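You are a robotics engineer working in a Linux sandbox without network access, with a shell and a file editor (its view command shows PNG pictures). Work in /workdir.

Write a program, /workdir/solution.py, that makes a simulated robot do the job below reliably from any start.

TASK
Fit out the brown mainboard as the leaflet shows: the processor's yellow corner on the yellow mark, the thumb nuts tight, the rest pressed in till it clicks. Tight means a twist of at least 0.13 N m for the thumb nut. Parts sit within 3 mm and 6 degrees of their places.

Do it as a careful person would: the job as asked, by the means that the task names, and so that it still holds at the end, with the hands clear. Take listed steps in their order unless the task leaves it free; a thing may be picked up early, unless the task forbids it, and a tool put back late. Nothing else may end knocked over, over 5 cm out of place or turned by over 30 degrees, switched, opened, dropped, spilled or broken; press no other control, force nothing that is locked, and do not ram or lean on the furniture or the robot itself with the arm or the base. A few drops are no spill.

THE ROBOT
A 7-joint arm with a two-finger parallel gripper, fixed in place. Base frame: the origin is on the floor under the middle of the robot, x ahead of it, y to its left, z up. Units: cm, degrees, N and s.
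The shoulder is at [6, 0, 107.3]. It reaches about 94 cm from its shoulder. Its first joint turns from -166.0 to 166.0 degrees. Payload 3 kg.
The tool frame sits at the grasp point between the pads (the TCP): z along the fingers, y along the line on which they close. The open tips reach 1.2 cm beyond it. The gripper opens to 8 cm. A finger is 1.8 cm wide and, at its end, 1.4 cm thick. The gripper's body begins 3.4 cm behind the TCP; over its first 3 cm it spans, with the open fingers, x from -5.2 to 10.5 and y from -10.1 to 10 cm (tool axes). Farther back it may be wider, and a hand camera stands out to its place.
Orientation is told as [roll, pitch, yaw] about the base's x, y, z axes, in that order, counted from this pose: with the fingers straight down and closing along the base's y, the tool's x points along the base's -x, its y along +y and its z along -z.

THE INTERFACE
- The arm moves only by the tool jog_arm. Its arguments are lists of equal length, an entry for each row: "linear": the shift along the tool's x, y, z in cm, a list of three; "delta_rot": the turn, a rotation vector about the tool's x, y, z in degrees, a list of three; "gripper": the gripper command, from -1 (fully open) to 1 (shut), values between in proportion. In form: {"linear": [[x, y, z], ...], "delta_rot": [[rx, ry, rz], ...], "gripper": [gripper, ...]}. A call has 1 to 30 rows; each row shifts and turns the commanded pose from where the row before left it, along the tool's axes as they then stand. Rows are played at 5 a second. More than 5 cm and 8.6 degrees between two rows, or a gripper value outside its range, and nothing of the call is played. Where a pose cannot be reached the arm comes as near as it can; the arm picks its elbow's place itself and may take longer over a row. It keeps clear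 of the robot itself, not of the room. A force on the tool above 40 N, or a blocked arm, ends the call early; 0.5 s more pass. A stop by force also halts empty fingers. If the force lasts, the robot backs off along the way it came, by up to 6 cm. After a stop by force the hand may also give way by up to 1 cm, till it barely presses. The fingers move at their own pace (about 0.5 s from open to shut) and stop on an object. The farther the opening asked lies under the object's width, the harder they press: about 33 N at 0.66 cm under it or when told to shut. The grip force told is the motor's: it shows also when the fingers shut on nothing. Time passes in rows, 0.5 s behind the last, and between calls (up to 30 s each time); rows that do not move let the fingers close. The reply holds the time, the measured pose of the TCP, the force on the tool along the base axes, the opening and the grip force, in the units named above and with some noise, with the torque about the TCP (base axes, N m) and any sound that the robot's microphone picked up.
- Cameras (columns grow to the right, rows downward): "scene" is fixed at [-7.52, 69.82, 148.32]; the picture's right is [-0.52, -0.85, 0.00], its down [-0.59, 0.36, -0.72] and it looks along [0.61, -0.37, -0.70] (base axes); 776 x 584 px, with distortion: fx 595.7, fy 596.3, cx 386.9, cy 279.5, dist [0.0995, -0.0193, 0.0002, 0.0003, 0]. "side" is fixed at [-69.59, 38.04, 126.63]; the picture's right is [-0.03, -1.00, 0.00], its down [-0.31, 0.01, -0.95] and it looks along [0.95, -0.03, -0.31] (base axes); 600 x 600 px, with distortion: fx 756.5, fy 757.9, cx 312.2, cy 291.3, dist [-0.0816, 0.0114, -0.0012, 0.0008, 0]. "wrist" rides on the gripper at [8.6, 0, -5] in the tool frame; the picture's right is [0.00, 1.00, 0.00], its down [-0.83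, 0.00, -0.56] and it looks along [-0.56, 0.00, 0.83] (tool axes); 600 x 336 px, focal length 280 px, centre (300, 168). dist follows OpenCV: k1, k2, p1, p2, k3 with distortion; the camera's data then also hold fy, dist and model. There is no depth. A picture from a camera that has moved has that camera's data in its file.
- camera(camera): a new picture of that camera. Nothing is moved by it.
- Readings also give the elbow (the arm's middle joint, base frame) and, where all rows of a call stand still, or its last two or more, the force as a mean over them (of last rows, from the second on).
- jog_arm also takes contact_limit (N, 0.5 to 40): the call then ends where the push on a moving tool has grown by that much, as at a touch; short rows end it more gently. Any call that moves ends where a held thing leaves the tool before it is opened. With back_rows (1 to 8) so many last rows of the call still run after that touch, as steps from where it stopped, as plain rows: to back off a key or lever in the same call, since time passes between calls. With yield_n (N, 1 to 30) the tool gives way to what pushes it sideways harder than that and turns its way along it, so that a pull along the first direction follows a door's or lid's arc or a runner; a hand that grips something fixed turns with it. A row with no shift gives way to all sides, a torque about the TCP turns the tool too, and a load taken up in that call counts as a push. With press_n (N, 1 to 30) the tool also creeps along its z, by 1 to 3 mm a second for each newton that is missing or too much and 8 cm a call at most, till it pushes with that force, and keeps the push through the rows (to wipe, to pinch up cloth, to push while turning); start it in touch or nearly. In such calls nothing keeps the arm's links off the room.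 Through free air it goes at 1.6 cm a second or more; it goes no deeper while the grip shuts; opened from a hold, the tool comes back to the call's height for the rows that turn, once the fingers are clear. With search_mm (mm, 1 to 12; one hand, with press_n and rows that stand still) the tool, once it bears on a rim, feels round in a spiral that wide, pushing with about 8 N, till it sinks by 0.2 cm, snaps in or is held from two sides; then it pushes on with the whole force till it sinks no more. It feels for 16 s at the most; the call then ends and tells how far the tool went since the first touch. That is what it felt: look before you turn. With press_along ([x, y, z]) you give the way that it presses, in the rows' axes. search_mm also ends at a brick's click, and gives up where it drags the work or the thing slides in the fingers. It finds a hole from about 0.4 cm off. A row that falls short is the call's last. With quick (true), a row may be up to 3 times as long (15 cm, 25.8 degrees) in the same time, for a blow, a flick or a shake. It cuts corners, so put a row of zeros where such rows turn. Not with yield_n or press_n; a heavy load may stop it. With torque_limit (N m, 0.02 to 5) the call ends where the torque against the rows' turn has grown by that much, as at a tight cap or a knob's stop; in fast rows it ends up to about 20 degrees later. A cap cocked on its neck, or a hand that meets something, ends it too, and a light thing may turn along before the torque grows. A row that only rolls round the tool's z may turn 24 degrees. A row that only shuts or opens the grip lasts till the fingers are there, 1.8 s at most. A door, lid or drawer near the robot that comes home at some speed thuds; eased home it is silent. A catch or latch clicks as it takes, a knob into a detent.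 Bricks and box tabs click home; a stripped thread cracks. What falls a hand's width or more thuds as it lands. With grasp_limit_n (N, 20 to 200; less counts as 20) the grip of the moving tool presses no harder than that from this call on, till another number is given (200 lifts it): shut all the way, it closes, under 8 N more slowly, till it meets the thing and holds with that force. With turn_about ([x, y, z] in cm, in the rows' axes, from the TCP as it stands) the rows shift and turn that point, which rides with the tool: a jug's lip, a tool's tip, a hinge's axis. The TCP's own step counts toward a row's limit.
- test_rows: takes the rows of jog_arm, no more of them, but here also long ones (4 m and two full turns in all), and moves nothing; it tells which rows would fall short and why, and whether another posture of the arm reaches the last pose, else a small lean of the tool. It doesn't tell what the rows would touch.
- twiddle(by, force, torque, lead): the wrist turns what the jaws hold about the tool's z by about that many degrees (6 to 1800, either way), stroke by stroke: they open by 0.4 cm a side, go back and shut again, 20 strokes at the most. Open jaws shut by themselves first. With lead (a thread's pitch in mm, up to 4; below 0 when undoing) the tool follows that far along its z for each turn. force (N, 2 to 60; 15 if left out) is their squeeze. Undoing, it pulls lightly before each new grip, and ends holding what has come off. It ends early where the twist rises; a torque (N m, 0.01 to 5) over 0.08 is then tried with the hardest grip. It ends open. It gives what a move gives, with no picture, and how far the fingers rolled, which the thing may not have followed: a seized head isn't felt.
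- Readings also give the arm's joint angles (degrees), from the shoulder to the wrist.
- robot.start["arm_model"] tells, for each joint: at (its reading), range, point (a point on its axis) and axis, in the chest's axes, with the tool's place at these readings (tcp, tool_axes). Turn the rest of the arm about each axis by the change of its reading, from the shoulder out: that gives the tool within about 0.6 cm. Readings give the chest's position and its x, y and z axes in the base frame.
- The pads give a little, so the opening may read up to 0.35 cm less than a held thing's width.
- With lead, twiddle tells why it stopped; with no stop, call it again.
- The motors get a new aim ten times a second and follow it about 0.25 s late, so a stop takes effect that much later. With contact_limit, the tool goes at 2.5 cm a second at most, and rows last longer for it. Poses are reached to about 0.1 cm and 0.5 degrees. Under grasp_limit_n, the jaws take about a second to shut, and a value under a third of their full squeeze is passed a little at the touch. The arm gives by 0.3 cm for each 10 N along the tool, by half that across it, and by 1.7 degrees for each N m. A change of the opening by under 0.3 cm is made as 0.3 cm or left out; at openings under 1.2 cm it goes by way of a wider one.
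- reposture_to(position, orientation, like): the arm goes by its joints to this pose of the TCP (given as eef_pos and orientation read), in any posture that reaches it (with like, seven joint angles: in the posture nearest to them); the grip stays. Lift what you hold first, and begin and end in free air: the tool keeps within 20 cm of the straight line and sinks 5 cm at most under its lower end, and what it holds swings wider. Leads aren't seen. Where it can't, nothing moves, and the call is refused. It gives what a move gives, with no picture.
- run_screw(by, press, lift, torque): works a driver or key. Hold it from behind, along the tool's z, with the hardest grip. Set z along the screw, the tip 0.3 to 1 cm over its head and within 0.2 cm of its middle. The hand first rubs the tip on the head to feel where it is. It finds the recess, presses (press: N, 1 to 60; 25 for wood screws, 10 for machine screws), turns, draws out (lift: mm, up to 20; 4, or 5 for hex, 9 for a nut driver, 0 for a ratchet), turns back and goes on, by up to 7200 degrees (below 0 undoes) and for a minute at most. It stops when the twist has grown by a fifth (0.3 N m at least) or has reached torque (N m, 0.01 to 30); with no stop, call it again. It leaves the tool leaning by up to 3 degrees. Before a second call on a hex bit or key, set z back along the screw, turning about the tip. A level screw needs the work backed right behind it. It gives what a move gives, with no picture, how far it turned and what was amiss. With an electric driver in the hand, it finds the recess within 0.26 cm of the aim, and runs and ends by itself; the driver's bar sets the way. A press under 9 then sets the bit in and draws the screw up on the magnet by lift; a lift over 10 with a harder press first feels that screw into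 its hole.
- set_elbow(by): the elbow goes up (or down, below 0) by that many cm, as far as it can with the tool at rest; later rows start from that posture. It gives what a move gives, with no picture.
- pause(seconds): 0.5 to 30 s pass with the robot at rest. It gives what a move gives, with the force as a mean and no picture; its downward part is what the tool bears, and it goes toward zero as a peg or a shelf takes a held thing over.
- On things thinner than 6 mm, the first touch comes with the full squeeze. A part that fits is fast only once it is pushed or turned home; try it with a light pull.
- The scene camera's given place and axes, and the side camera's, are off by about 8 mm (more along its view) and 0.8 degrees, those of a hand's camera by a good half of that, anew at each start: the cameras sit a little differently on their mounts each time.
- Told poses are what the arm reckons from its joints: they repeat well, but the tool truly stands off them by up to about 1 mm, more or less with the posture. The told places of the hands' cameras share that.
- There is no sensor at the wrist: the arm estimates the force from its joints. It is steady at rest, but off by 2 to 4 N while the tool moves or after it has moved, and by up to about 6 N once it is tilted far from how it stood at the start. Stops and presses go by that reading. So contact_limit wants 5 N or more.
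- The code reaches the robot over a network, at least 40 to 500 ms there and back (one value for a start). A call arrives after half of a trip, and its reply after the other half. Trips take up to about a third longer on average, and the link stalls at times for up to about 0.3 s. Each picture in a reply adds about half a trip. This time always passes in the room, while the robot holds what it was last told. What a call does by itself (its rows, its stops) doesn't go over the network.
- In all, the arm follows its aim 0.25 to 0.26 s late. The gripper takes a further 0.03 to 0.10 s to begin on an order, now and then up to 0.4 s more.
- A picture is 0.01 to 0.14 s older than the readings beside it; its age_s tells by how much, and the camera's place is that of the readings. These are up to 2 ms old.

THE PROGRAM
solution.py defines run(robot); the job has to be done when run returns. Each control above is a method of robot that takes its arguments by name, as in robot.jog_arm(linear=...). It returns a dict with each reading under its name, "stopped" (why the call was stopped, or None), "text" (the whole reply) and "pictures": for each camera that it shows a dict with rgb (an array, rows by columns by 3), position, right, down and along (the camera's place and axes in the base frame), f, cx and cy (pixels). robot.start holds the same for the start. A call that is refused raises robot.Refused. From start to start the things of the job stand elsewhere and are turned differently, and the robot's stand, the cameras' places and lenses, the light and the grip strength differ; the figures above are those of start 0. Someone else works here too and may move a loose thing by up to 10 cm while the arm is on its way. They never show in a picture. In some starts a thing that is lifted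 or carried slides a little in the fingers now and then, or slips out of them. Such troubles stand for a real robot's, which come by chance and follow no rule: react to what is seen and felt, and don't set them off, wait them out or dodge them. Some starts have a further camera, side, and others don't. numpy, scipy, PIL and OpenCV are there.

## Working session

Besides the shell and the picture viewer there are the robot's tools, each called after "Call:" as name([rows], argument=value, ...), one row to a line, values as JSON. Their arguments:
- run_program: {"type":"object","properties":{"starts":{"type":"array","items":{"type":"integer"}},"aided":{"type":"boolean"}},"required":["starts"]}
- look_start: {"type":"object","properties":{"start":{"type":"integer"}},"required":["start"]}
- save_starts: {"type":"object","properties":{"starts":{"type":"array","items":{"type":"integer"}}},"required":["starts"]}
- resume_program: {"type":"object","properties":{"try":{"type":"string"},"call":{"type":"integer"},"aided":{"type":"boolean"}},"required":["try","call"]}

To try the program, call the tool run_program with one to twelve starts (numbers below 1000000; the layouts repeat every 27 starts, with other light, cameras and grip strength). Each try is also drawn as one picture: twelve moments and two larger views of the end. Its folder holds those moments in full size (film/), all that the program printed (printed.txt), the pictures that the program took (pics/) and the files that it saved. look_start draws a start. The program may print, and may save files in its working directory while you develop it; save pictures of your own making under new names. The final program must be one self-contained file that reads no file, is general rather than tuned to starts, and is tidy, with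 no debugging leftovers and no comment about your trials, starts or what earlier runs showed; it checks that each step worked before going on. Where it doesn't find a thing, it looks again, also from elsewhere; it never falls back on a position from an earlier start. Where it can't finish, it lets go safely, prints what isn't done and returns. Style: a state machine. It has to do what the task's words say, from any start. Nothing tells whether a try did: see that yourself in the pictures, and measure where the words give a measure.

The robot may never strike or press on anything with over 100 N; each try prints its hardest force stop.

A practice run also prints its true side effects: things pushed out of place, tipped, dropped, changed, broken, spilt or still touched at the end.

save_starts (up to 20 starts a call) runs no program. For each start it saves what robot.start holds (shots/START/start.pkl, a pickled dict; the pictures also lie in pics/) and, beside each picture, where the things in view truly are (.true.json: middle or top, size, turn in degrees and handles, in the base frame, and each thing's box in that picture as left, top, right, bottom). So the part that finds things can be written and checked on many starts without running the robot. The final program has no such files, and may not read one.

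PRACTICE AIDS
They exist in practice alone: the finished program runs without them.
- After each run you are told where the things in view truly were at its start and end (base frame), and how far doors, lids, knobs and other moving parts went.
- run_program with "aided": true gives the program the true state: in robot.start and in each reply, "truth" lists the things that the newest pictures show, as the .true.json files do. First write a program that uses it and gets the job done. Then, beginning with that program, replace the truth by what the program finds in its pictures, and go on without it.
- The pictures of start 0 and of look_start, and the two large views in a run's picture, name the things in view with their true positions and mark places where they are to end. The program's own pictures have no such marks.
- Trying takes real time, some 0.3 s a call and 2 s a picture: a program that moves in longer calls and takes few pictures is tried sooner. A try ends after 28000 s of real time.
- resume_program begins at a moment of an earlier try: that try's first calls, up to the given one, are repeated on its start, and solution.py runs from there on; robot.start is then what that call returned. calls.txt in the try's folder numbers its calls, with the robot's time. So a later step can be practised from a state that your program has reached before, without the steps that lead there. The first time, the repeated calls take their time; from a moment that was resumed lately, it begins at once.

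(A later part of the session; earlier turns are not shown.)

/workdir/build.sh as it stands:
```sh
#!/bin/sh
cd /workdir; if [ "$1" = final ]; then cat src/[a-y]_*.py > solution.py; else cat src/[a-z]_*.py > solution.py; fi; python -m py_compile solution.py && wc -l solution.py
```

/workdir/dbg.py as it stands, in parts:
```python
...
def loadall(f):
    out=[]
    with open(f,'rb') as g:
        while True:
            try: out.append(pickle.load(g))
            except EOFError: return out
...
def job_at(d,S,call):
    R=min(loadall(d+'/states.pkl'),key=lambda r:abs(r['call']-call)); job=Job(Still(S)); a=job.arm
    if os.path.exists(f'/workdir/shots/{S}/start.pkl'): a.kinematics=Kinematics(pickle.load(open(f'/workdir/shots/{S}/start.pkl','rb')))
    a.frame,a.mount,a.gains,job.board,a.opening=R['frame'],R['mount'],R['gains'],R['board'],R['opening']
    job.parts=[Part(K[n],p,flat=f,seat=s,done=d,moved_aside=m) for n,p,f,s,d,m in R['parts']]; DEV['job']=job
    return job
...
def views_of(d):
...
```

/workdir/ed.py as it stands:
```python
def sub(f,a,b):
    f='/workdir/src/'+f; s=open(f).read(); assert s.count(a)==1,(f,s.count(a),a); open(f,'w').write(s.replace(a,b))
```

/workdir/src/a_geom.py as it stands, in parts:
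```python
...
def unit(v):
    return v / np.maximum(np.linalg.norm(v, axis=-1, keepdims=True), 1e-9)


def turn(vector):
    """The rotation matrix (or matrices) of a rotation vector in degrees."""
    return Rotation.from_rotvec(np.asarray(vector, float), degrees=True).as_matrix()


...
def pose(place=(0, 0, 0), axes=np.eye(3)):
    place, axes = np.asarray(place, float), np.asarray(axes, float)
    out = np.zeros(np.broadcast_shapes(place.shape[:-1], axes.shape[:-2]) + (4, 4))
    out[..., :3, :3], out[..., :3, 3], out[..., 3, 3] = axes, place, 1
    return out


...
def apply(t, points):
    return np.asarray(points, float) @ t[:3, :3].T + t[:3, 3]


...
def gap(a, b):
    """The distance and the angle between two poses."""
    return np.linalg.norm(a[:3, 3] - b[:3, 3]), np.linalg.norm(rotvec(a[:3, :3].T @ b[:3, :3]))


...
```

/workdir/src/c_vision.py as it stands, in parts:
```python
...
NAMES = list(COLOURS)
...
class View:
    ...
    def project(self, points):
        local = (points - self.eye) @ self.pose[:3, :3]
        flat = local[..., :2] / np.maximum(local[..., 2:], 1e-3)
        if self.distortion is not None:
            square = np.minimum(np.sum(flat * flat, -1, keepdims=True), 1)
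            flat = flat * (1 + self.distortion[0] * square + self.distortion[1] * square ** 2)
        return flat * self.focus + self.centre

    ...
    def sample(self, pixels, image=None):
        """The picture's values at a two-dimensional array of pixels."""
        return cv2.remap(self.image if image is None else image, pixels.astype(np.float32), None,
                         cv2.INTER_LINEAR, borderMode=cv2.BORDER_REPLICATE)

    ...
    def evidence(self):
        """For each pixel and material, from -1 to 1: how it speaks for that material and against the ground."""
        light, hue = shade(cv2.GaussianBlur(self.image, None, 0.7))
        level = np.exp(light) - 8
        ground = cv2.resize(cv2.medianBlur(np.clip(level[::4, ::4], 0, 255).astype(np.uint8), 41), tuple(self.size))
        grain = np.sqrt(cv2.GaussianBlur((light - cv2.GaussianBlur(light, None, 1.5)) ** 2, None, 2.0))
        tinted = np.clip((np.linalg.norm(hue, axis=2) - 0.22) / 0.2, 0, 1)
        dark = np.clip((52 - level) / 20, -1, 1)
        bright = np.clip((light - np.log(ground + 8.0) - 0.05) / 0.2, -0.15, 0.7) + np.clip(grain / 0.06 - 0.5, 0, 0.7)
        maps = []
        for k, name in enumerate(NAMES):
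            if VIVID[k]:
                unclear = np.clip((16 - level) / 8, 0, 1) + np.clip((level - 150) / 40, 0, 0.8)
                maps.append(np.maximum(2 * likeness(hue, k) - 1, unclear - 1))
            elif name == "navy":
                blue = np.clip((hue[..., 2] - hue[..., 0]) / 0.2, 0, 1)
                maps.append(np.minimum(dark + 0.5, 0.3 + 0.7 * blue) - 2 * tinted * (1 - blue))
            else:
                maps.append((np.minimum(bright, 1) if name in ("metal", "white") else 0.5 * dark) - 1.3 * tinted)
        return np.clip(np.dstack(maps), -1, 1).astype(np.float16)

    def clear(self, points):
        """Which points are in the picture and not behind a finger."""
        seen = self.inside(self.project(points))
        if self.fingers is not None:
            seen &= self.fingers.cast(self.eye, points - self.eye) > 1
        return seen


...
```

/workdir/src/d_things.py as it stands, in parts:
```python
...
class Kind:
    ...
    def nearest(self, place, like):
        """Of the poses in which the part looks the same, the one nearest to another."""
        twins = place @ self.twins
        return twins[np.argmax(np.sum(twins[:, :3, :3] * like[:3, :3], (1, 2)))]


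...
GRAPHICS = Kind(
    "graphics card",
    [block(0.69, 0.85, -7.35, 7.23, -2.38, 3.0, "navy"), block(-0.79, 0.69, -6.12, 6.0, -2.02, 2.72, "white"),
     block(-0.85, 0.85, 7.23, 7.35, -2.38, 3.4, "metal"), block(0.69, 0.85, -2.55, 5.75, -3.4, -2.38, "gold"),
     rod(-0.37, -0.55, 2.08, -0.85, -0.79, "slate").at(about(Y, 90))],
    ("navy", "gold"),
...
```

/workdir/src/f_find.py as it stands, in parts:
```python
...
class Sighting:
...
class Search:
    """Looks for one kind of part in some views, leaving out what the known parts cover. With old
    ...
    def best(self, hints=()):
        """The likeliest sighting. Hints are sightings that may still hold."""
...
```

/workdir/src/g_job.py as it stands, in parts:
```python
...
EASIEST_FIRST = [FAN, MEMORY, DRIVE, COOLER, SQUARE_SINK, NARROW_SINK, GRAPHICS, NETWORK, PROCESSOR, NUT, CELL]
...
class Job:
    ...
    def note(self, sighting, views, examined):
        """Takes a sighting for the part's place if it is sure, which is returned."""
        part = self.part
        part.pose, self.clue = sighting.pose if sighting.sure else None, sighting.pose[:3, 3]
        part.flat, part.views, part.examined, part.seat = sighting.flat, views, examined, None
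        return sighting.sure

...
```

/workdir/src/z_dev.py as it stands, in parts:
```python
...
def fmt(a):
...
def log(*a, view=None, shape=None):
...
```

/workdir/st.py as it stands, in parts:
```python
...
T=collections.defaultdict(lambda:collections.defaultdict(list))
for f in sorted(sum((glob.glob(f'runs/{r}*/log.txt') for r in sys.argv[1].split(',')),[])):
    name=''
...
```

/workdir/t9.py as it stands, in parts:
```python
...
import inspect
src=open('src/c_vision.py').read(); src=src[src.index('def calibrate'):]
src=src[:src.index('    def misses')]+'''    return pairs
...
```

View /workdir/view/m.jpg

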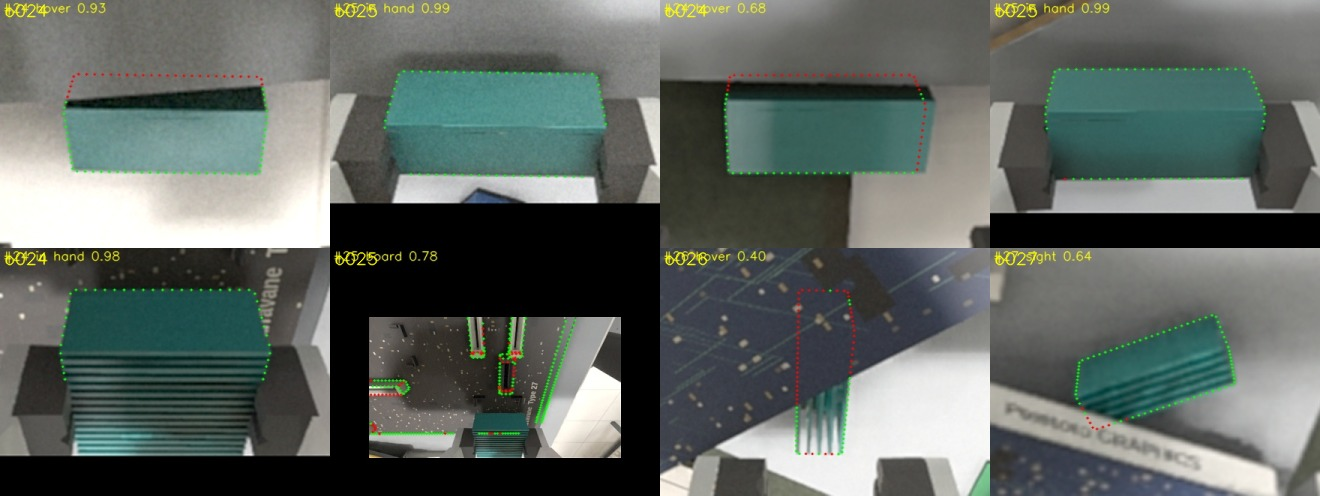

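```bash
cd /workdir && rm -f view/m.jpg; cat >> dbg.py <<'E'
def crop(v,p,half=11,W=400):
    c=v.project(np.array(p,float)); h=half*280/np.linalg.norm(v.eye-p); sc=W/2/h; A=np.array([[sc,0,W/2-sc*c[0]],[0,sc,W*3/8-sc*c[1]]])
    return cv2.warpAffine((255*np.clip(v.image/200,0,1)**.7).astype(np.uint8)[:,:,::-1],A,(W,W*3//4),flags=cv2.INTER_CUBIC)
def sheet(ims,cols=3,f='view/m.jpg'):
    ims=list(ims)
    while len(ims)%cols: ims.append(ims[0]*0)
    cv2.imwrite(f,np.vstack([np.hstack(ims[i:i+cols]) for i in range(0,len(ims),cols)]))
E
python - <<'E'
from dbg import *
d='runs/016_start28'; V=views_of(d)
sheet([crop(V[c],[-20.4,8.6,.6]) for c in (23,25,27,29,31)])
E
```

```text
(no output)
```

View /workdir/view/m.jpg

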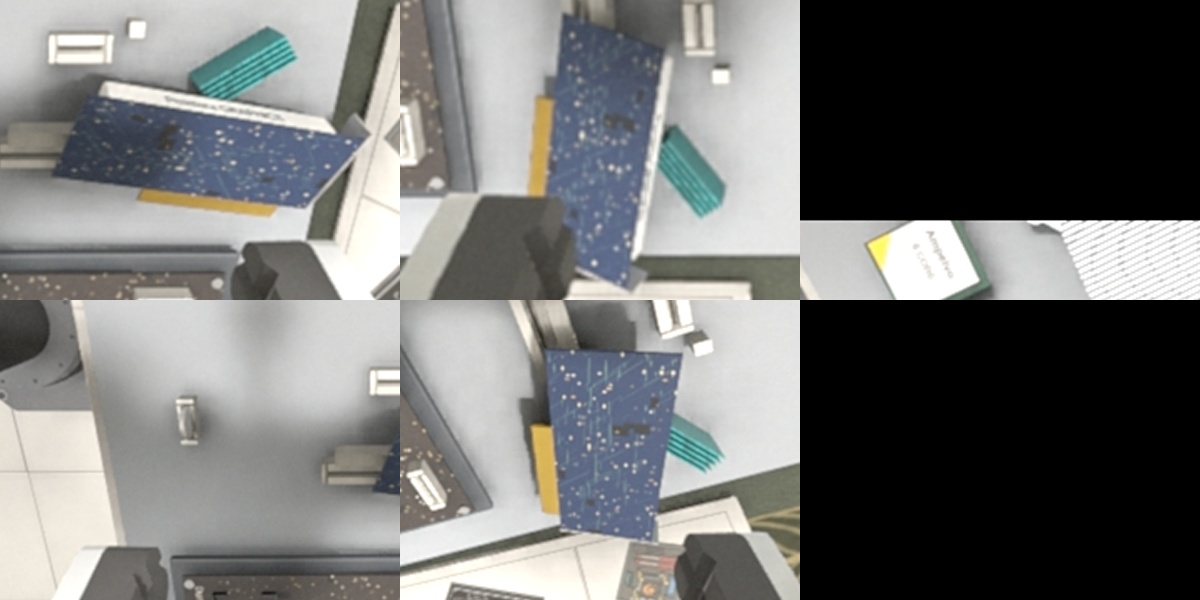

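```bash
cd /workdir && ls runs/016_start28 | grep -v "^o[0-9]"; ls runs/016_start28/pics | sed -n 1,6p; cat > t27.py <<'E'
from dbg import *
import glob
G=GRAPHICS.shape; pts,faces,_=G.patches; sel=(G.colours[faces]==NAMES.index('navy'))&(G.normals[faces][:,0]>.9); pts=pts[sel][:300]
for d in sorted(glob.glob('runs/01[56]_*')):
    V=views_of(d); ST=loadall(d+'/states.pkl'); P=[q[1] for q in ST[0]['parts'] if 'graph' in q[0]][0]; out=[]
    if P is None: P=pose([-20.4,8.6,.6],turn(Z*12)@turn(Y*-90))
    for c,v in V.items():
        if not 14<c<60: continue
        w=apply(P,pts); w=w[v.clear(w)]
        if len(w)>100 and unit(v.eye-P[:3,3])@P[:3,0]>.25:
            px=v.project(w); rgb=np.median(v.sample(px[None])[0],0); e=v.evidence[px[:,1].astype(int),px[:,0].astype(int),NAMES.index('navy')].astype(float).mean()
            out.append(f"{rgb.round().astype(int)}{e:.1f}")
    print(d[5:],P[2,:3].round(1),' '.join(out[:4]))
E
OMP_NUM_THREADS=1 python t27.py
```

```text
calls.txt
cams.pkl
film
film.png
log.txt
pics
printed.txt
replies.txt
solution.py
states.pkl
000_scene.json
000_scene.png
000_side.json
000_side.png
000_wrist.json
000_wrist.png
015_start0 [0. 0. 1.] 
015_start12 [ 1.  -0.  -0.1] [45 49 57]0.5 [54 59 69]0.2 [49 54 68]0.2 [43 46 52]0.6
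015_start14 [0. 0. 1.] 
015_start3 [ 0. -0.  1.] 
015_start5 [0. 0. 1.] 
015_start9 [0. 0. 1.] 
016_start27 [0. 0. 1.] 
016_start28 [1. 0. 0.] [49 57 76]0.1 [56 63 81]-0.1 [94 94 93]-0.5 [53 61 81]-0.2
016_start29 [0. 0. 1.] 
016_start34 [1. 0. 0.] [72 73 81]-0.1 [75 74 82]-0.3 [58 58 56]0.1 [69 69 74]-0.1
016_start39 [ 1.  -0.  -0.1] [51 55 64]0.3 [51 55 68]0.3
016_start40 [0. 0. 1.] 
016_start42 [0. 0. 1.] [21 24 30]0.9 [27 29 34]0.9
016_start44 [ 0.1 -0.   1. ] [33 37 47]0.9 [36 40 50]0.9
016_start45 [0. 0. 1.] 
016_start49 [0.9 0.  0.5] [18 21 27]0.9 [17 20 26]0.9
016_start51 [0.8 0.  0.6] [22 24 30]0.9 [18 21 27]1.0 [27 31 36]0.7
016_start53 [-1. -0. -0.] 
```

```bash
cd /workdir && python - <<'E'
from ed import sub
sub('c_vision.py','''                blue = np.clip((hue[..., 2] - hue[..., 0]) / 0.2, 0, 1)
                maps.append(np.minimum(dark + 0.5, 0.3 + 0.7 * blue) - 2 * tinted * (1 - blue))
''','''                blue = np.clip((hue[..., 2] - hue[..., 0] - 0.03) / 0.12, -0.3, 1)
                maps.append(np.clip((75 - level) / 40, -1.5, 0.5) + 0.8 * blue - 2 * tinted * (blue < 0.5))
''')
E
./build.sh; cat > t28.py <<'E'
from dbg import *
import glob
want=sys.argv[3:] 
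for d in sorted(glob.glob('runs/01[5-9]_*')+glob.glob('runs/0[2-9]?_*'))[int(sys.argv[1])::int(sys.argv[2])]:
    S=int(d.split('start')[1]); V=views_of(d); job=job_at(d,S,0); ref=[p.pose for p in job.parts]
    L=open(d+'/log.txt').read().split('\n'); a=int([l for l in L if '== survey' in l][0].split()[0]); b=int([l for l in L if ' sight ' in l][0].split()[0])
    sv=[V[c] for c in V if a<c<=b]; out=[]
    for p in job.parts:
        if not want or any(w in p.kind.name for w in want): p.pose=None
    for job.part in sorted(job.parts,key=lambda p:EASIEST_FIRST.index(p.kind)):
        if job.part.pose is not None: continue
        k=job.part.kind; free=[Sighting(pose(h),True) for h in k.holders if all(o.pose is None or o.kind is not k or gap(pose(h),o.pose)[0]>1 for o in job.others)]
        s=Search(k,sv,job.others).best(free); job.note(s,sv,False)
        g=[gap(k.nearest(s.pose,r),r) for p,r in zip(job.parts,ref) if p.kind is k and r is not None]; g=min(g) if g else (9,9)
        if want or not s.sure or g[0]>.4 or g[1]>10: out.append(f"{k.name[:8]} {fmt(s)} d{g[0]:.1f}/{g[1]:.0f}")
    print(d[5:],*out,flush=True)
E
cat par.sh; export OMP_NUM_THREADS=1; (python t28.py 0 2 graph > /tmp/a.txt & python t28.py 1 2 graph > /tmp/b.txt; wait); sort /tmp/a.txt /tmp/b.txt | sed 's/  */ /g'
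```

```text
2034 solution.py
export OMP_NUM_THREADS=1; python $1 0 1 2 3 7 12 > /tmp/a.txt 2>&1 & python $1 13 17 18 22 24 26 > /tmp/b.txt 2>&1; wait; cat /tmp/a.txt /tmp/b.txt
015_start0 graphics [sup 0.89 col 0.32 m 2.05 flat at [-20.3 0.8 1.8] up [0. 0. 1.]] d0.0/0
015_start12 graphics [sup 0.70 col 0.69 m 1.88 FREE at [-21.5 6.8 0.3] up [ 1. -0. -0.1]] d0.2/1
015_start14 graphics [sup 0.83 col 0.42 m 2.06 flat at [-20.3 0.8 1.8] up [0. 0. 1.]] d0.0/0
015_start3 graphics [sup 0.88 col 0.40 m 2.10 flat at [-20.3 0.9 1.8] up [ 0. -0. 1.]] d0.0/0
015_start5 graphics [sup 0.83 col 0.45 m 2.08 flat at [-20.3 0.8 1.8] up [0. 0. 1.]] d0.0/0
015_start9 graphics [sup 0.29 col 0.18 m 1.28 flat UNSURE at [ 22.8 -17.6 -2.1] up [-1. -0. 0.]] d47.0/122
016_start27 graphics [sup 0.84 col 0.38 m 2.05 flat at [-20.3 0.9 1.8] up [0. 0. 1.]] d0.0/0
016_start28 graphics [sup 0.88 col 0.69 m 2.04 FREE at [-20.4 8.6 0.6] up [ 0.9 -0.1 0.3]] d9.0/9
016_start29 graphics [sup 0.84 col 0.42 m 2.06 flat at [-20.3 0.8 1.8] up [0. 0. 1.]] d0.0/0
016_start34 graphics [sup 0.78 col 0.62 m 1.95 FREE at [-21.6 5.2 0.2] up [ 1. -0.1 -0.2]] d9.0/9 thumb nu [sup 0.25 col 0.76 m 1.09 flat UNSURE at [5.1 2.1 0.9] up [0. 1. 0.]] d27.0/90
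016_start39 graphics [sup 0.65 col 0.69 m 1.81 FREE at [-21.1 6.8 -0.1] up [ 0.8 0. -0.6]] d0.7/27
016_start40 graphics [sup 0.81 col 0.42 m 2.04 flat at [-20.3 0.8 1.7] up [0. 0. 1.]] d0.0/0
016_start42 graphics [sup 0.86 col 0.82 m 2.19 flat at [-20.8 3.4 1.8] up [0. 0. 1.]] d0.0/0
016_start44 graphics [sup 0.86 col 0.67 m 1.92 FREE at [-21.4 2.5 2.5] up [ 0.1 0. -1. ]] d0.7/180
016_start45 graphics [sup 0.85 col 0.44 m 2.09 flat at [-20.3 0.8 1.8] up [0. 0. 1.]] d0.0/0
016_start49 graphics [sup 0.88 col 0.88 m 2.16 FREE at [-20.4 -8.2 0.3] up [0.9 0. 0.5]] d0.0/0
016_start51 graphics [sup 0.66 col 0.78 m 1.86 FREE at [-21.4 -8.7 0.2] up [0.8 0. 0.6]] d0.0/0
016_start53 graphics [sup 0.89 col 0.49 m 2.09 flat at [-19.9 -6.7 -0.7] up [-1. -0. -0.]] d0.0/0
```

```bash
cd /workdir && ls && wc -l src/*.py && cat build.sh && cat src/g_job.py
```

```text
__pycache__
ba.py
ba5.npy
board1.pkl
build.sh
cal.pkl
dbg.py
dev.py
e1.py
e2.py
e3.py
e4.py
ed.py
ex.sh
fake.py
found0.pkl
found1.pkl
found12.pkl
found13.pkl
found17.pkl
found18.pkl
found2.pkl
found22.pkl
found24.pkl
found26.pkl
found3.pkl
found7.pkl
frames.pkl
frames2.pkl
frames3.pkl
hand.py
meas.py
models0.py
mont.py
par.sh
pics
runs
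seq.sh
shots
sift_cal.py
solution.py
src
st.py
start0
sv.py
t1.py
t10.py
t11.py
t12.py
t13.py
t14.py
t15.py
t16.py
t17.py
t18.py
t19.py
t2.py
t20.py
t21.py
t22.py
t23.py
t24.py
t25.py
t26.py
t27.py
t28.py
t3.py
t4.py
t5.py
t6.py
t7.py
t8.py
t9.py
tab.py
view
xlib.py
   138 src/a_geom.py
   199 src/b_arm.py
   293 src/c_vision.py
   231 src/d_things.py
   349 src/e_plan.py
   221 src/f_find.py
   534 src/g_job.py
    69 src/z_dev.py
  2034 total
#!/bin/sh
cd /workdir; if [ "$1" = final ]; then cat src/[a-y]_*.py > solution.py; else cat src/[a-z]_*.py > solution.py; fi; python -m py_compile solution.py && wc -l solution.py


# ---------------------------------------------------------------------------------------------
# The job, as a state machine
# ---------------------------------------------------------------------------------------------

TOUCH = 7.0                             # the force at which a careful move stops, in N
GENTLE = 4.0                            # the push that shows how deep a part goes by itself
FIRM = 28.0                             # the hardest push that a part is given
STROKES = 9                             # long turns of the wrist that run a nut down
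TWISTS = (0, 9, -9, 20, -20, 35, -35)   # how far a part may have turned in the fingers
TORQUES = (0.16, 0.15, 0.14, 0.14)      # the twists that it is then tried with, in N m
PATIENCE = 7                            # how many setbacks a part may have
CLUTTER = Boxes.of([(-50, 46, -17, 17, TABLE, 5.4)])    # what parts may fill while they are not found
LAID = {PROCESSOR: 0.2, COOLER: 0.25, NUT: 0.72}        # parts without a click: how far above their seats they may stop
EASIEST_FIRST = [FAN, MEMORY, DRIVE, COOLER, SQUARE_SINK, NARROW_SINK, GRAPHICS, NETWORK, PROCESSOR, NUT, CELL]

# Views as (x, y) aimed at, distance, yaw and tilt.
TOUR = [((0, 0), 28, 0, 20), ((-8, 2), 17, -80, -20), ((-7, 3), 17, 0, 40), ((6, 0), 16, 0, -25),
        ((8, 0), 17, 80, -20), ((6, -3), 17, 170, 10)]
SURVEY = [((22, -1), 26, 90, 15), ((29, -1), 33, 0, 20), ((35, -1), 26, -90, 20),
          ((-25, -1), 26, -90, 15), ((-32, -1), 33, 0, 20), ((-37, -1), 26, 90, 20)]
SWEEP = [((x, y), 27, None, 15) for x, y in ((-46, -6), (-44, 10), (-28, 8), (-26, -8), (-6, -6), (-4, 10), (10, 8),
                                             (12, -8), (28, -8), (26, 10), (40, 8), (42, -6))]


class Job:
    """Each state is a method that does one step, checks it, and returns the state to go on with."""

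    def __init__(self, robot):
        self.robot, self.arm = robot, Arm(robot)
        self.parts = [Part(kind) for kind in KINDS for _ in kind.seats]
        self.board = np.eye(4)          # where the board is now
        self.part = None                # the part being worked on
        self.move = None                # the move planned for it
        self.grasp = None               # the tool in its frame while it is held
        self.clue = None                # a point near which it is looked for
        self.jams = 0                   # how often it has stuck on its way in, in this move

    def run(self):
        state = self.find_board
        while state:
            log("==", state.__name__, self.part.kind.name if self.part else "")
            state = state()

    # Moving

    @property
    def others(self):
        return [part for part in self.parts if part is not self.part]

    def obstacles(self, parts):
        return boxes_of(parts, FIXED + BOARD_BOXES.at(self.board))

    def surroundings(self):
        """All that the hand has to keep clear of on its way."""
        parts = self.parts if self.grasp is None else self.others
        unknown = self.grasp is None and any(part.pose is None for part in parts)
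        return self.obstacles(parts) + CLUTTER if unknown and self.move is None else self.obstacles(parts)

    def travel(self, end):
        """Takes the hand, and what it holds, over everything to a pose. True if it got there."""
        arm = self.arm
        load = None if self.grasp is None else self.part.kind.body.at(inverse(self.grasp))
        for again in (False, True):
            if again:
                outward = unit(-arm.shoulder * [1, 1, 0])
                arm.unwind(pose(arm.shoulder * [1, 1, 0] + 42 * outward + 30 * Z, tool_axes(heading(outward) - 45)))
            path = route(arm, end, self.surroundings(), load)
            stopped = SHORT if path is None else arm.play(path)
            if stopped or gap(arm.tool, end)[0] > 1: log("travel failed", path is None, stopped, end, arm.tool, arm.reply["joint angles"])
            if stopped != SHORT:
                break
        return not stopped and gap(arm.tool, end)[0] < 1

    def descend(self, end, way):
        """Comes in on a pose in stages, each of which corrects the one before. True if it got there."""
        for distance in (2.0, 0.8, 0.0):
            if self.arm.move(shifted(end, unit(way) * distance), contact_limit=TOUCH):
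                break
        return gap(self.arm.tool, end)[0] < 0.3

    def let_go(self, place):
        """Opens the fingers round the part, which stands in that pose, and backs away from it."""
        arm = self.arm
        arm.ease()
        arm.set_fingers(openings(arm.width + 0.1)[1])
        self.part.pose, self.grasp = place, None
        arm.shift(way_out(arm, arm.tool, self.part.boxes, self.obstacles(self.others)), 1.5)

    # Looking

    def view_of(self, target, distance, yaw=None, tilt=0.0, others=()):
        """A list with a new view of the target, or an empty one."""
        self.move, self.arm.opening = None, FULL_OPENING
        end = viewpoint(self.arm, target, distance, self.surroundings(), yaw, tilt, others)
        return [self.arm.look()] if end is not None and self.travel(end) else []

    def views_from(self, wishes):
        return [view for aim, *wish in wishes for view in self.view_of(np.array([*aim, 0.0]), *wish)]

    def views_around(self, target, distance, count):
        views = []
        for _ in range(count):
            views += self.view_of(target, distance, others=views)
        return views

    def sight(self, views, hints=(), near=None):
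        """The likeliest sighting of the part; it may also be in a free holder."""
        kind = self.part.kind
        taken = [other.pose for other in self.others if other.kind is kind and other.pose is not None]
        free = [pose(place) for place in kind.holders if all(gap(pose(place), other)[0] > 1 for other in taken)]
        sighting = Search(kind, views, self.others, near).best([*hints, *(Sighting(place, True) for place in free)])
        log("sight", sighting, view=views, shape=kind.shape)
        return sighting

    def note(self, sighting, views, examined):
        """Takes a sighting for the part's place if it is sure, which is returned."""
        part = self.part
        part.pose, self.clue = sighting.pose if sighting.sure else None, sighting.pose[:3, 3]
        part.flat, part.views, part.examined, part.seat = sighting.flat, views, examined, None
        return sighting.sure

    def board_in(self, view, place):
        """The board's pose as a view has it, with the part in that place; None if it isn't about where it was."""
        blockers = boxes_of(self.others + [Part(self.part.kind, place)]).grown(0.15)
        fits = [fit_edges(BOARD, self.board, [view], slack, reaches=reaches, blockers=blockers) for slack, reaches in
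                (([0.12, 0.12, 0.12, 0.05, 0.05, 0.1], (4, 2)), ([0.6, 0.6, 0.1, 0.05, 0.05, 2], (20, 12, 6, 3, 2)))]
        fit = fits[1] if fits[1].support > fits[0].support + 0.1 else fits[0]
        log("board", fit, self.board, fits[0].support, fits[1].support, view=view, shape=BOARD)
        if fit.support < 0.3 and fit.count > 100:
            return None
        if fit is fits[1] or gap(fit.pose, self.board)[0] > 0.2:
            self.shift_board(fit.pose)
        return fit.pose

    def shift_board(self, place):
        """Takes note that the board, with all that is on it, has slid to a pose."""
        place = pose(place[:3, 3] * [1, 1, 0], turn(Z * heading(place[:3, 0])))
        for part in self.parts:
            if part.seat is not None:
                part.pose = place @ inverse(self.board) @ part.pose
        self.board = place

    def check_grasp(self, view):
        """Measures how the part sits in the fingers, where it may have slid or turned. True if it is there."""
        arm, kind, tool = self.arm, self.part.kind, self.arm.tool
        if arm.width < max(0.1, self.move.width - 0.5):
            return False
        expected = tool @ inverse(self.grasp)
        fit = fit_edges(kind.shape, expected, [view], [0.15, 0.08, 0.1, 0.3, 0.3, 0.3], tool[:3, :3])
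        first = fit
        if fit.support < 0.8:
            down, slack = -retreat(tool) @ tool[:3, :3], [0.3, 0.08, 0.3, 0.5 + abs(self.move.roll), 6, 0.5]
            rivals = [(fit.support + 0.2, fit)]
            for slide, angle in itertools.product(np.r_[np.outer([0, 0.5, 1.1], down), [0.6 * X, -0.6 * X]], TWISTS):
                change = pose(0.5 * Z + slide) @ about(Y, angle) @ pose(-0.5 * Z)
                rival = fit_edges(kind.shape, tool @ change @ inverse(self.grasp), [view], slack, tool[:3, :3])
                doubt = np.dot(gap(rival.pose, expected), [0.03, 0.004]) + 0.1 * (rival.count < 0.6 * fit.count)
                rivals.append((rival.support - doubt, rival))
            fit = max(rivals, key=lambda entry: entry[0])[1]
        log("in hand", fit, expected, int(fit is not first), first.support, arm.width, view=view, shape=kind.shape)
        if fit.support > 0.3:
            self.grasp = inverse(Search(kind, [view], []).by_fins(fit.pose, 0.25)) @ tool
        return True

    def setback(self, state):
        """Counts a step that didn't work, and goes on with that state while there is patience left."""
        self.part.setbacks += 1
        return state if self.part.setbacks <= PATIENCE else self.give_up

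    # States: finding things

    def find_board(self):
        """Spots the board in the scene camera's picture, and then from above."""
        arm = self.arm
        for _ in range(2):
            data = self.robot.camera(camera="scene")["pictures"]["scene"]
            for guess in spot_board(View(data, told_pose(data)), (45, 0), 70, np.arange(69.0, 82, 3))[:3]:
                arm.frame = shifted(guess, 4 * Z)
                for view in self.view_of(0 * Z, 32, 0, 20):
                    view.pose = arm.frame @ view.pose
                    near = spot_board(view, guess[:3, 3], 28, guess[2, 3] + np.arange(-7.5, 8, 1.5))[0]
                    view.pose = inverse(near) @ view.pose
                    arm.gains = white_balance([view])
                    view.image *= arm.gains
                    fit = fit_edges(BOARD, self.board, [view], [2, 2, 2, 0.02, 0.02, 3], reaches=(16, 12, 8, 4, 2))
                    log("board", fit)
                    if fit.support > 0.45:
                        arm.frame = near @ fit.pose
                        return self.calibrate
        return self.give_up

    def calibrate(self):
        """Measures the board's pose and the wrist camera's true place from several sides."""
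        arm = self.arm
        views = self.views_from(TOUR)
        if len(views) < 3:
            return self.give_up
        fit = fit_edges(BOARD, self.board, views, [2, 2, 2, 0.02, 0.02, 3] + [0.5] * 6, reaches=(16, 12, 8, 4, 2, 2))
        log("calibrated", fit, len(views), fit.mount[:3, 3], rotvec(fit.mount[:3, :3]))
        arm.frame, arm.mount = arm.frame @ fit.pose, arm.mount @ fit.mount
        return self.survey if fit.support > 0.4 else self.give_up

    def survey(self):
        """Finds the parts on both sides of the board."""
        views = self.views_from(SURVEY)
        for self.part in sorted(self.parts, key=lambda part: EASIEST_FIRST.index(part.kind)):
            self.note(self.sight(views), views, False)
        for self.part in self.parts:
            if self.part.pose is None:
                self.look_closely(self.sight(self.part.views), self.part.views)
        return self.choose

    def look_closely(self, sighting, views):
        """Checks a sighting from near by. True if the part is found."""
        views = self.views_around(sighting.pose[:3, 3], 13 + self.part.kind.radius, 2) + views
        return self.note(self.sight(views, [sighting], self.part.pose), views, True)

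    def examine(self):
        """Measures a part that doesn't rest squarely."""
        found = self.look_closely(Sighting(self.part.pose, self.part.flat), self.part.views)
        return self.choose if found else self.setback(self.search)

    def search(self):
        """Looks for the part near the clue, and then all over the bench."""
        self.part.pose = self.part.seat = None
        for place in ([] if self.clue is None else [self.clue]) + [None]:
            views = self.views_from(SWEEP) if place is None else self.views_around(place * [1, 1, 0], 25, 3)
            if self.look_closely(self.sight(views), views):
                return self.choose
        return self.setback(self.uncover)

    def uncover(self):
        """Puts aside a part that leans on something, as that may be the one that is missing."""
        leaning = [part for part in self.others if part.pose is not None and part.seat is None and not part.flat]
        return self.put_aside(sorted(leaning, key=lambda part: -part.kind.radius))

    def refind_board(self):
        """Finds the board again after it has been moved."""
        views = self.views_around(self.board[:3, 3], 30, 2)
        blockers = boxes_of([part for part in self.parts if part.seat is None])
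        guesses = [self.board] + [guess for view in views for guess in spot_board(view, self.board[:3, 3], 30, [0.0])[:1]]
        fits = [fit_edges(BOARD, guess, views, [2, 2, 0.05, 0.02, 0.02, 4], reaches=(12, 8, 4, 2), blockers=blockers)
                for guess in guesses if views]
        if fits:
            self.shift_board(max(fits, key=lambda fit: fit.support).pose)
        return self.choose

    # States: planning

    def free_seats(self, kind):
        return [seat for seat in kind.seats if all(other.seat != seat for other in self.others)]

    def plan(self, others, aside=False):
        move = Planner(self.arm, self.part, others, self.board, aside).next_move(self.free_seats(self.part.kind))
        log("plan", self.part.kind.name, move)
        return move

    def choose(self):
        """Picks the next part in the leaflet's order, and plans its move."""
        steps = [[part for part in self.parts if part.kind in step and not part.done] for step in STEPS]
        waiting = next(filter(None, steps), None)
        if waiting is None:
            return self.finish
        waiting.sort(key=lambda part: (part.pose is None, KINDS.index(part.kind),
                                       0 if part.pose is None else np.linalg.norm(part.pose[:3, 3] - self.arm.shoulder)))
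        for self.part in waiting:
            part = self.part
            if part.pose is None:
                self.clue = np.array(part.kind.holders[0]) if part.kind.holders else None
                return self.search
            if not part.flat and not part.examined:
                return self.examine
            self.move = self.plan(self.others)
            if np.isfinite(self.move.cost):
                return self.approach
        return self.setback(self.make_room)

    def make_room(self):
        """Puts aside a loose part that is in the way of the one whose turn it is."""
        part = self.part
        needed = part.boxes + part.kind.body.at(self.board @ pose(self.free_seats(part.kind)))
        distances = {other: other.boxes.room(needed, 12).min() for other in self.others
                     if other.pose is not None and other.seat is None and other.kind.rests}
        near = sorted((other for other in distances if distances[other] < 12), key=distances.get)
        for other in near[:3]:
            if np.isfinite(self.plan([p for p in self.others if p is not other]).cost):
                return self.put_aside([other] + near)
        return self.put_aside(near) if part.examined else self.examine

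    def put_aside(self, parts):
        """Plans a move out of the way for the first of these parts that has one."""
        for self.part in [part for part in parts if not part.moved_aside]:
            part = self.part
            if part.flat or part.examined or self.look_closely(Sighting(part.pose), part.views):
                self.move = self.plan(self.others, aside=True)
                if np.isfinite(self.move.cost):
                    return self.approach
        return self.give_up

    # States: moving a part

    def approach(self):
        """Goes to just short of the grasp, and makes sure that the part is where it was seen."""
        arm, part, move = self.arm, self.part, self.move
        arm.opening = openings(move.width, move.roll)[0]
        if not self.travel(shifted(move.tool, way_out(arm, move.tool, part.boxes, self.obstacles(self.others)))):
            part.failed.append(move.tool)
            return self.setback(self.examine)
        view = arm.look()
        here = Search(part.kind, [view], self.others).confirm(part.pose, part.flat)
        log("hover", here, part.pose, view=view, shape=part.kind.shape)
        self.clue = part.pose[:3, 3]
        if not here.sure and not (part.examined and here.support + here.colour > 0.6):
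            return self.setback(self.search)
        best = Search(part.kind, [view] + part.views, self.others, here.pose).best([here])
        place = part.kind.nearest(best.pose, move.start)
        log("hover2", best, part.pose)
        if gap(place, move.start)[0] > 0.6 or gap(place, move.start)[1] > 12:
            self.note(best, [view] + part.views, False)
            return self.setback(self.search if part.pose is None else self.examine)
        if part.flat:
            place = part.kind.nearest(here.pose, move.start)
        part.pose = move.start = self.true_to(place, move.start)
        return self.take

    def true_to(self, place, planned):
        """A measured pose, but for a round part without the turn about its axis, which tells nothing."""
        axis, count = self.part.kind.turns
        if count < 8:
            return place
        return pose(place[:3, 3], turn(swing(planned[:3, :3] @ axis, place[:3, :3] @ axis)) @ planned[:3, :3])

    def take(self):
        """Takes the part and lifts it."""
        arm, part, move = self.arm, self.part, self.move
        hover = arm.tool
        if self.descend(move.tool, (hover - move.tool)[:3, 3]):
            arm.set_fingers(0.0)
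            log("shut", arm.width, move.width, arm.force, inverse(move.tool) @ arm.tool)
            if abs(arm.width - move.width) < 0.45 + abs(move.roll) / 25 and arm.width > 0.1:
                grasp = inverse(move.start) @ arm.tool @ rolled(-move.roll)
                self.grasp = grasp @ pose(Y * (inverse(grasp) @ move.grasp)[1, 3])
                part.seat, self.jams = None, 0
                arm.shift(2.5 * Z, 0.8)
                return self.carry
            arm.set_fingers(openings(move.width, move.roll)[0])
        log("missed", inverse(move.tool) @ arm.tool, arm.force)
        part.failed.append(move.tool)
        arm.move(hover)
        return self.setback(self.search)

    def carry(self):
        """Brings the part over its goal, and measures both there."""
        arm, part, move = self.arm, self.part, self.move
        entry = part.kind.entry if move.role == "seat" else 0.0
        arrived = arm.width > 0.1 and self.travel(shifted(move.end, Z * (entry + 1.5)) @ self.grasp)
        view = arm.look()
        planned = arm.tool @ inverse(self.grasp)
        if not self.check_grasp(view):
            return self.dropped
        self.grasp = inverse(self.true_to(arm.tool @ inverse(self.grasp), planned)) @ arm.tool
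        if not arrived:
            self.jams += 1
            arm.shift(2 * Z)
            return self.setback(self.carry if self.jams < 2 else self.take_back)
        distance, angle = gap(arm.tool @ inverse(self.grasp), planned)
        if distance > 0.5 or angle > 5:
            return self.setback(self.carry if self.hand_fits() else self.take_back)
        if move.role != "seat":
            return self.set_down
        seat = self.seat_at(move.end)
        twin = inverse(self.board @ pose(seat)) @ move.end
        board = self.board_in(view, arm.tool @ inverse(self.grasp))
        if board is None:
            return self.setback(self.take_back)
        move.end = board @ pose(seat) @ part.kind.nearest(np.eye(4), twin)
        return self.insert

    def seat_at(self, place):
        return min(self.part.kind.seats, key=lambda seat: np.linalg.norm(apply(self.board, seat) - place[:3, 3]))

    def hand_fits(self):
        """Whether the hand can bring the part to its goal as it holds it now."""
        tools, obstacles = (self.move.end @ self.grasp)[None], self.obstacles(self.others)
        room = least_room(HAND_BOXES + finger_boxes(self.arm.width, self.arm.width + 0.7), tools, obstacles, 1)
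        return room[0] > -0.1 and np.isfinite(arm_cost(self.arm, tools, obstacles)[0])

    def take_back(self):
        """Turns the move into one that puts the part back where it was."""
        self.part.failed.append(self.move.end @ self.move.grasp)
        self.move.end, self.move.role = self.move.start, "start"
        return self.carry

    def dropped(self):
        """The fingers are empty: the part is to be looked for under them."""
        self.clue, self.grasp = self.arm.tool[:3, 3], None
        return self.setback(self.search)

    def height(self):
        """How far the held part is above its goal."""
        return (self.arm.tool @ inverse(self.grasp) - self.move.end)[2, 3]

    def lower(self, entry):
        """Lowers the part towards its goal till it meets something."""
        tool = self.move.end @ self.grasp
        for height in (entry + 0.8, entry + 0.25, -0.35):
            if self.arm.move(shifted(tool, Z * height), 0.2 if height < 0 else 1.0, contact_limit=TOUCH):
                break
        log("lowered", inverse(self.move.end) @ self.arm.tool @ inverse(self.grasp), self.arm.force, self.arm.clicked)

    def set_down(self):
        """Stands the part on the mat, and sees how it has come to rest."""
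        part, move = self.part, self.move
        self.lower(0.0)
        if self.arm.width < 0.1:
            return self.dropped
        self.let_go(move.end)
        part.moved_aside = True
        views = [self.arm.look()]
        found = self.note(Search(part.kind, views, self.others).confirm(move.end, True), views, False)
        if move.role == "start":
            return self.refind_board
        return self.choose if found else self.search

    def insert(self):
        """Sets the part into its seat, and presses it home if it is of those that click."""
        arm, kind = self.arm, self.part.kind
        arm.clicked = False
        self.lower(kind.entry)
        arm.push(GENTLE)
        if self.jams and not arm.clicked and self.height() > LAID.get(kind, kind.entry - 0.2):
            arm.play([arm.tool] * 30, press_n=10, search_mm=2 + self.jams, press_along=(-arm.tool[2, :3]).tolist())
            log("felt", arm.reply["text"][-200:], self.height())
        if kind not in LAID:
            arm.push(FIRM)
        log("pushed", inverse(self.move.end) @ arm.tool @ inverse(self.grasp), arm.force, arm.clicked)
        if arm.width < 0.1:
            return self.dropped
        if arm.clicked or self.height() < LAID.get(kind, 0.3):
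            return self.release
        self.jams += 1
        arm.ease()
        arm.shift(Z * (kind.entry + 1.5 - self.height()), 0.8)
        return self.setback(self.carry if self.jams < 3 else self.take_back)

    def release(self):
        """Lets go of the part on its seat, and checks by sight that it sits there."""
        arm, part, move = self.arm, self.part, self.move
        part.seat = self.seat_at(move.end)
        self.let_go(shifted(move.end, Z * 0.54 * (part.kind is NUT)))
        if arm.clicked and part.kind not in LAID:
            part.done = True
            return self.choose
        if not self.sits(arm.look()):
            self.clue = part.pose[:3, 3]
            return self.setback(self.search)
        if part.kind is NUT:
            return self.tighten
        part.done = part.kind in LAID
        return self.choose if part.done else self.press

    def sits(self, view):
        """Whether a view shows the part on its seat. Its pose is set to what is seen."""
        part = self.part
        board = self.board_in(view, part.pose)
        seat = part.kind.nearest((self.board if board is None else board) @ pose(part.seat), part.pose)
        fit = fit_edges(part.kind.shape, part.pose, [view], [0.2, 0.2, 0.1, 2, 2, 3], reaches=(10, 5, 2),
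                        blockers=boxes_of(self.others))
        log("sits", fit, seat, view=view, shape=part.kind.shape)
        part.pose = self.true_to(fit.pose, seat)
        off, angle = (part.pose - seat)[:3, 3], gap(part.pose, seat)[1]
        return fit.support > 0.35 and np.hypot(*off[:2]) < 0.25 and off[2] < LAID.get(part.kind, 0.5) + 0.1 and angle < 5

    def press(self):
        """Presses a part that hasn't clicked yet with the tips of the shut fingers."""
        arm, part = self.arm, self.part
        self.clue = part.pose[:3, 3]
        tool = upright_over(arm, apply(part.pose, part.kind.push) + TIP * Z, 0.0, self.obstacles(self.others))
        arm.opening = 0.0
        if tool is not None and self.travel(shifted(tool, 2.5 * Z)):
            arm.move(shifted(tool, -0.4 * Z), 0.3, contact_limit=TOUCH)
            arm.push(FIRM + 4)
            log("pressed", inverse(tool) @ arm.tool, arm.force, arm.clicked)
            arm.ease()
            arm.shift(HOVER * Z)
        part.done = arm.clicked
        return self.choose if part.done else self.setback(self.search)

    def tighten(self):
        """Runs the nut down its stud with long strokes of the wrist, and tries its twist."""
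        arm, part = self.arm, self.part
        seat = apply(self.board, part.seat)
        self.clue, arm.opening = seat, 2.7
        middle = heading(seat - arm.shoulder) - (arm.kinematics.low[6] + arm.kinematics.high[6]) / 2 - 90
        tool = pose([*part.pose[:2, 3], 5.3], tool_axes(middle + 120))
        if not (self.travel(shifted(tool, 3 * Z)) and self.descend(tool, Z)):
            arm.shift(HOVER * Z)
            return self.setback(self.search)
        for _ in range(STROKES):
            rolls = np.r_[0, 0, np.arange(1, 11), [10] * 3, np.arange(9, -1, -1)] * 23.9
            stopped = arm.play([tool @ about(Z, roll) for roll in rolls], [2.7] + [0.0] * 13 + [2.7] * 11)
            if stopped:
                break
        arm.move(tool @ about(Z, 120))
        tight = False
        for torque in TORQUES:
            tight = tight or "torque asked for" in (arm.call("twiddle", by=900, lead=0.8, torque=torque, force=40) or "")
            log("twiddle", torque, tight, arm.reply["text"][-130:])
        arm.set_fingers(2.7)
        arm.shift(HOVER * Z)
        part.pose = pose(seat)
        part.done = self.sits(arm.look()) and tight
        return self.choose if part.done else self.setback(self.search)

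    # States: the end

    def finish(self):
        self.arm.shift(12 * Z)
        print("The board is fitted out.")

    def give_up(self):
        """Puts down what is held, takes the hand away, and tells what is left."""
        if self.grasp is not None:
            self.travel(shifted(self.move.start, 1.5 * Z) @ self.grasp)
            self.arm.shift(-12 * Z, 0.4, contact_limit=TOUCH)
            self.let_go(self.arm.tool @ inverse(self.grasp))
        self.arm.shift(10 * Z)
        print("Not done:", ", ".join(part.kind.name for part in self.parts if not part.done))


def run(robot):
    Job(robot).run()
```

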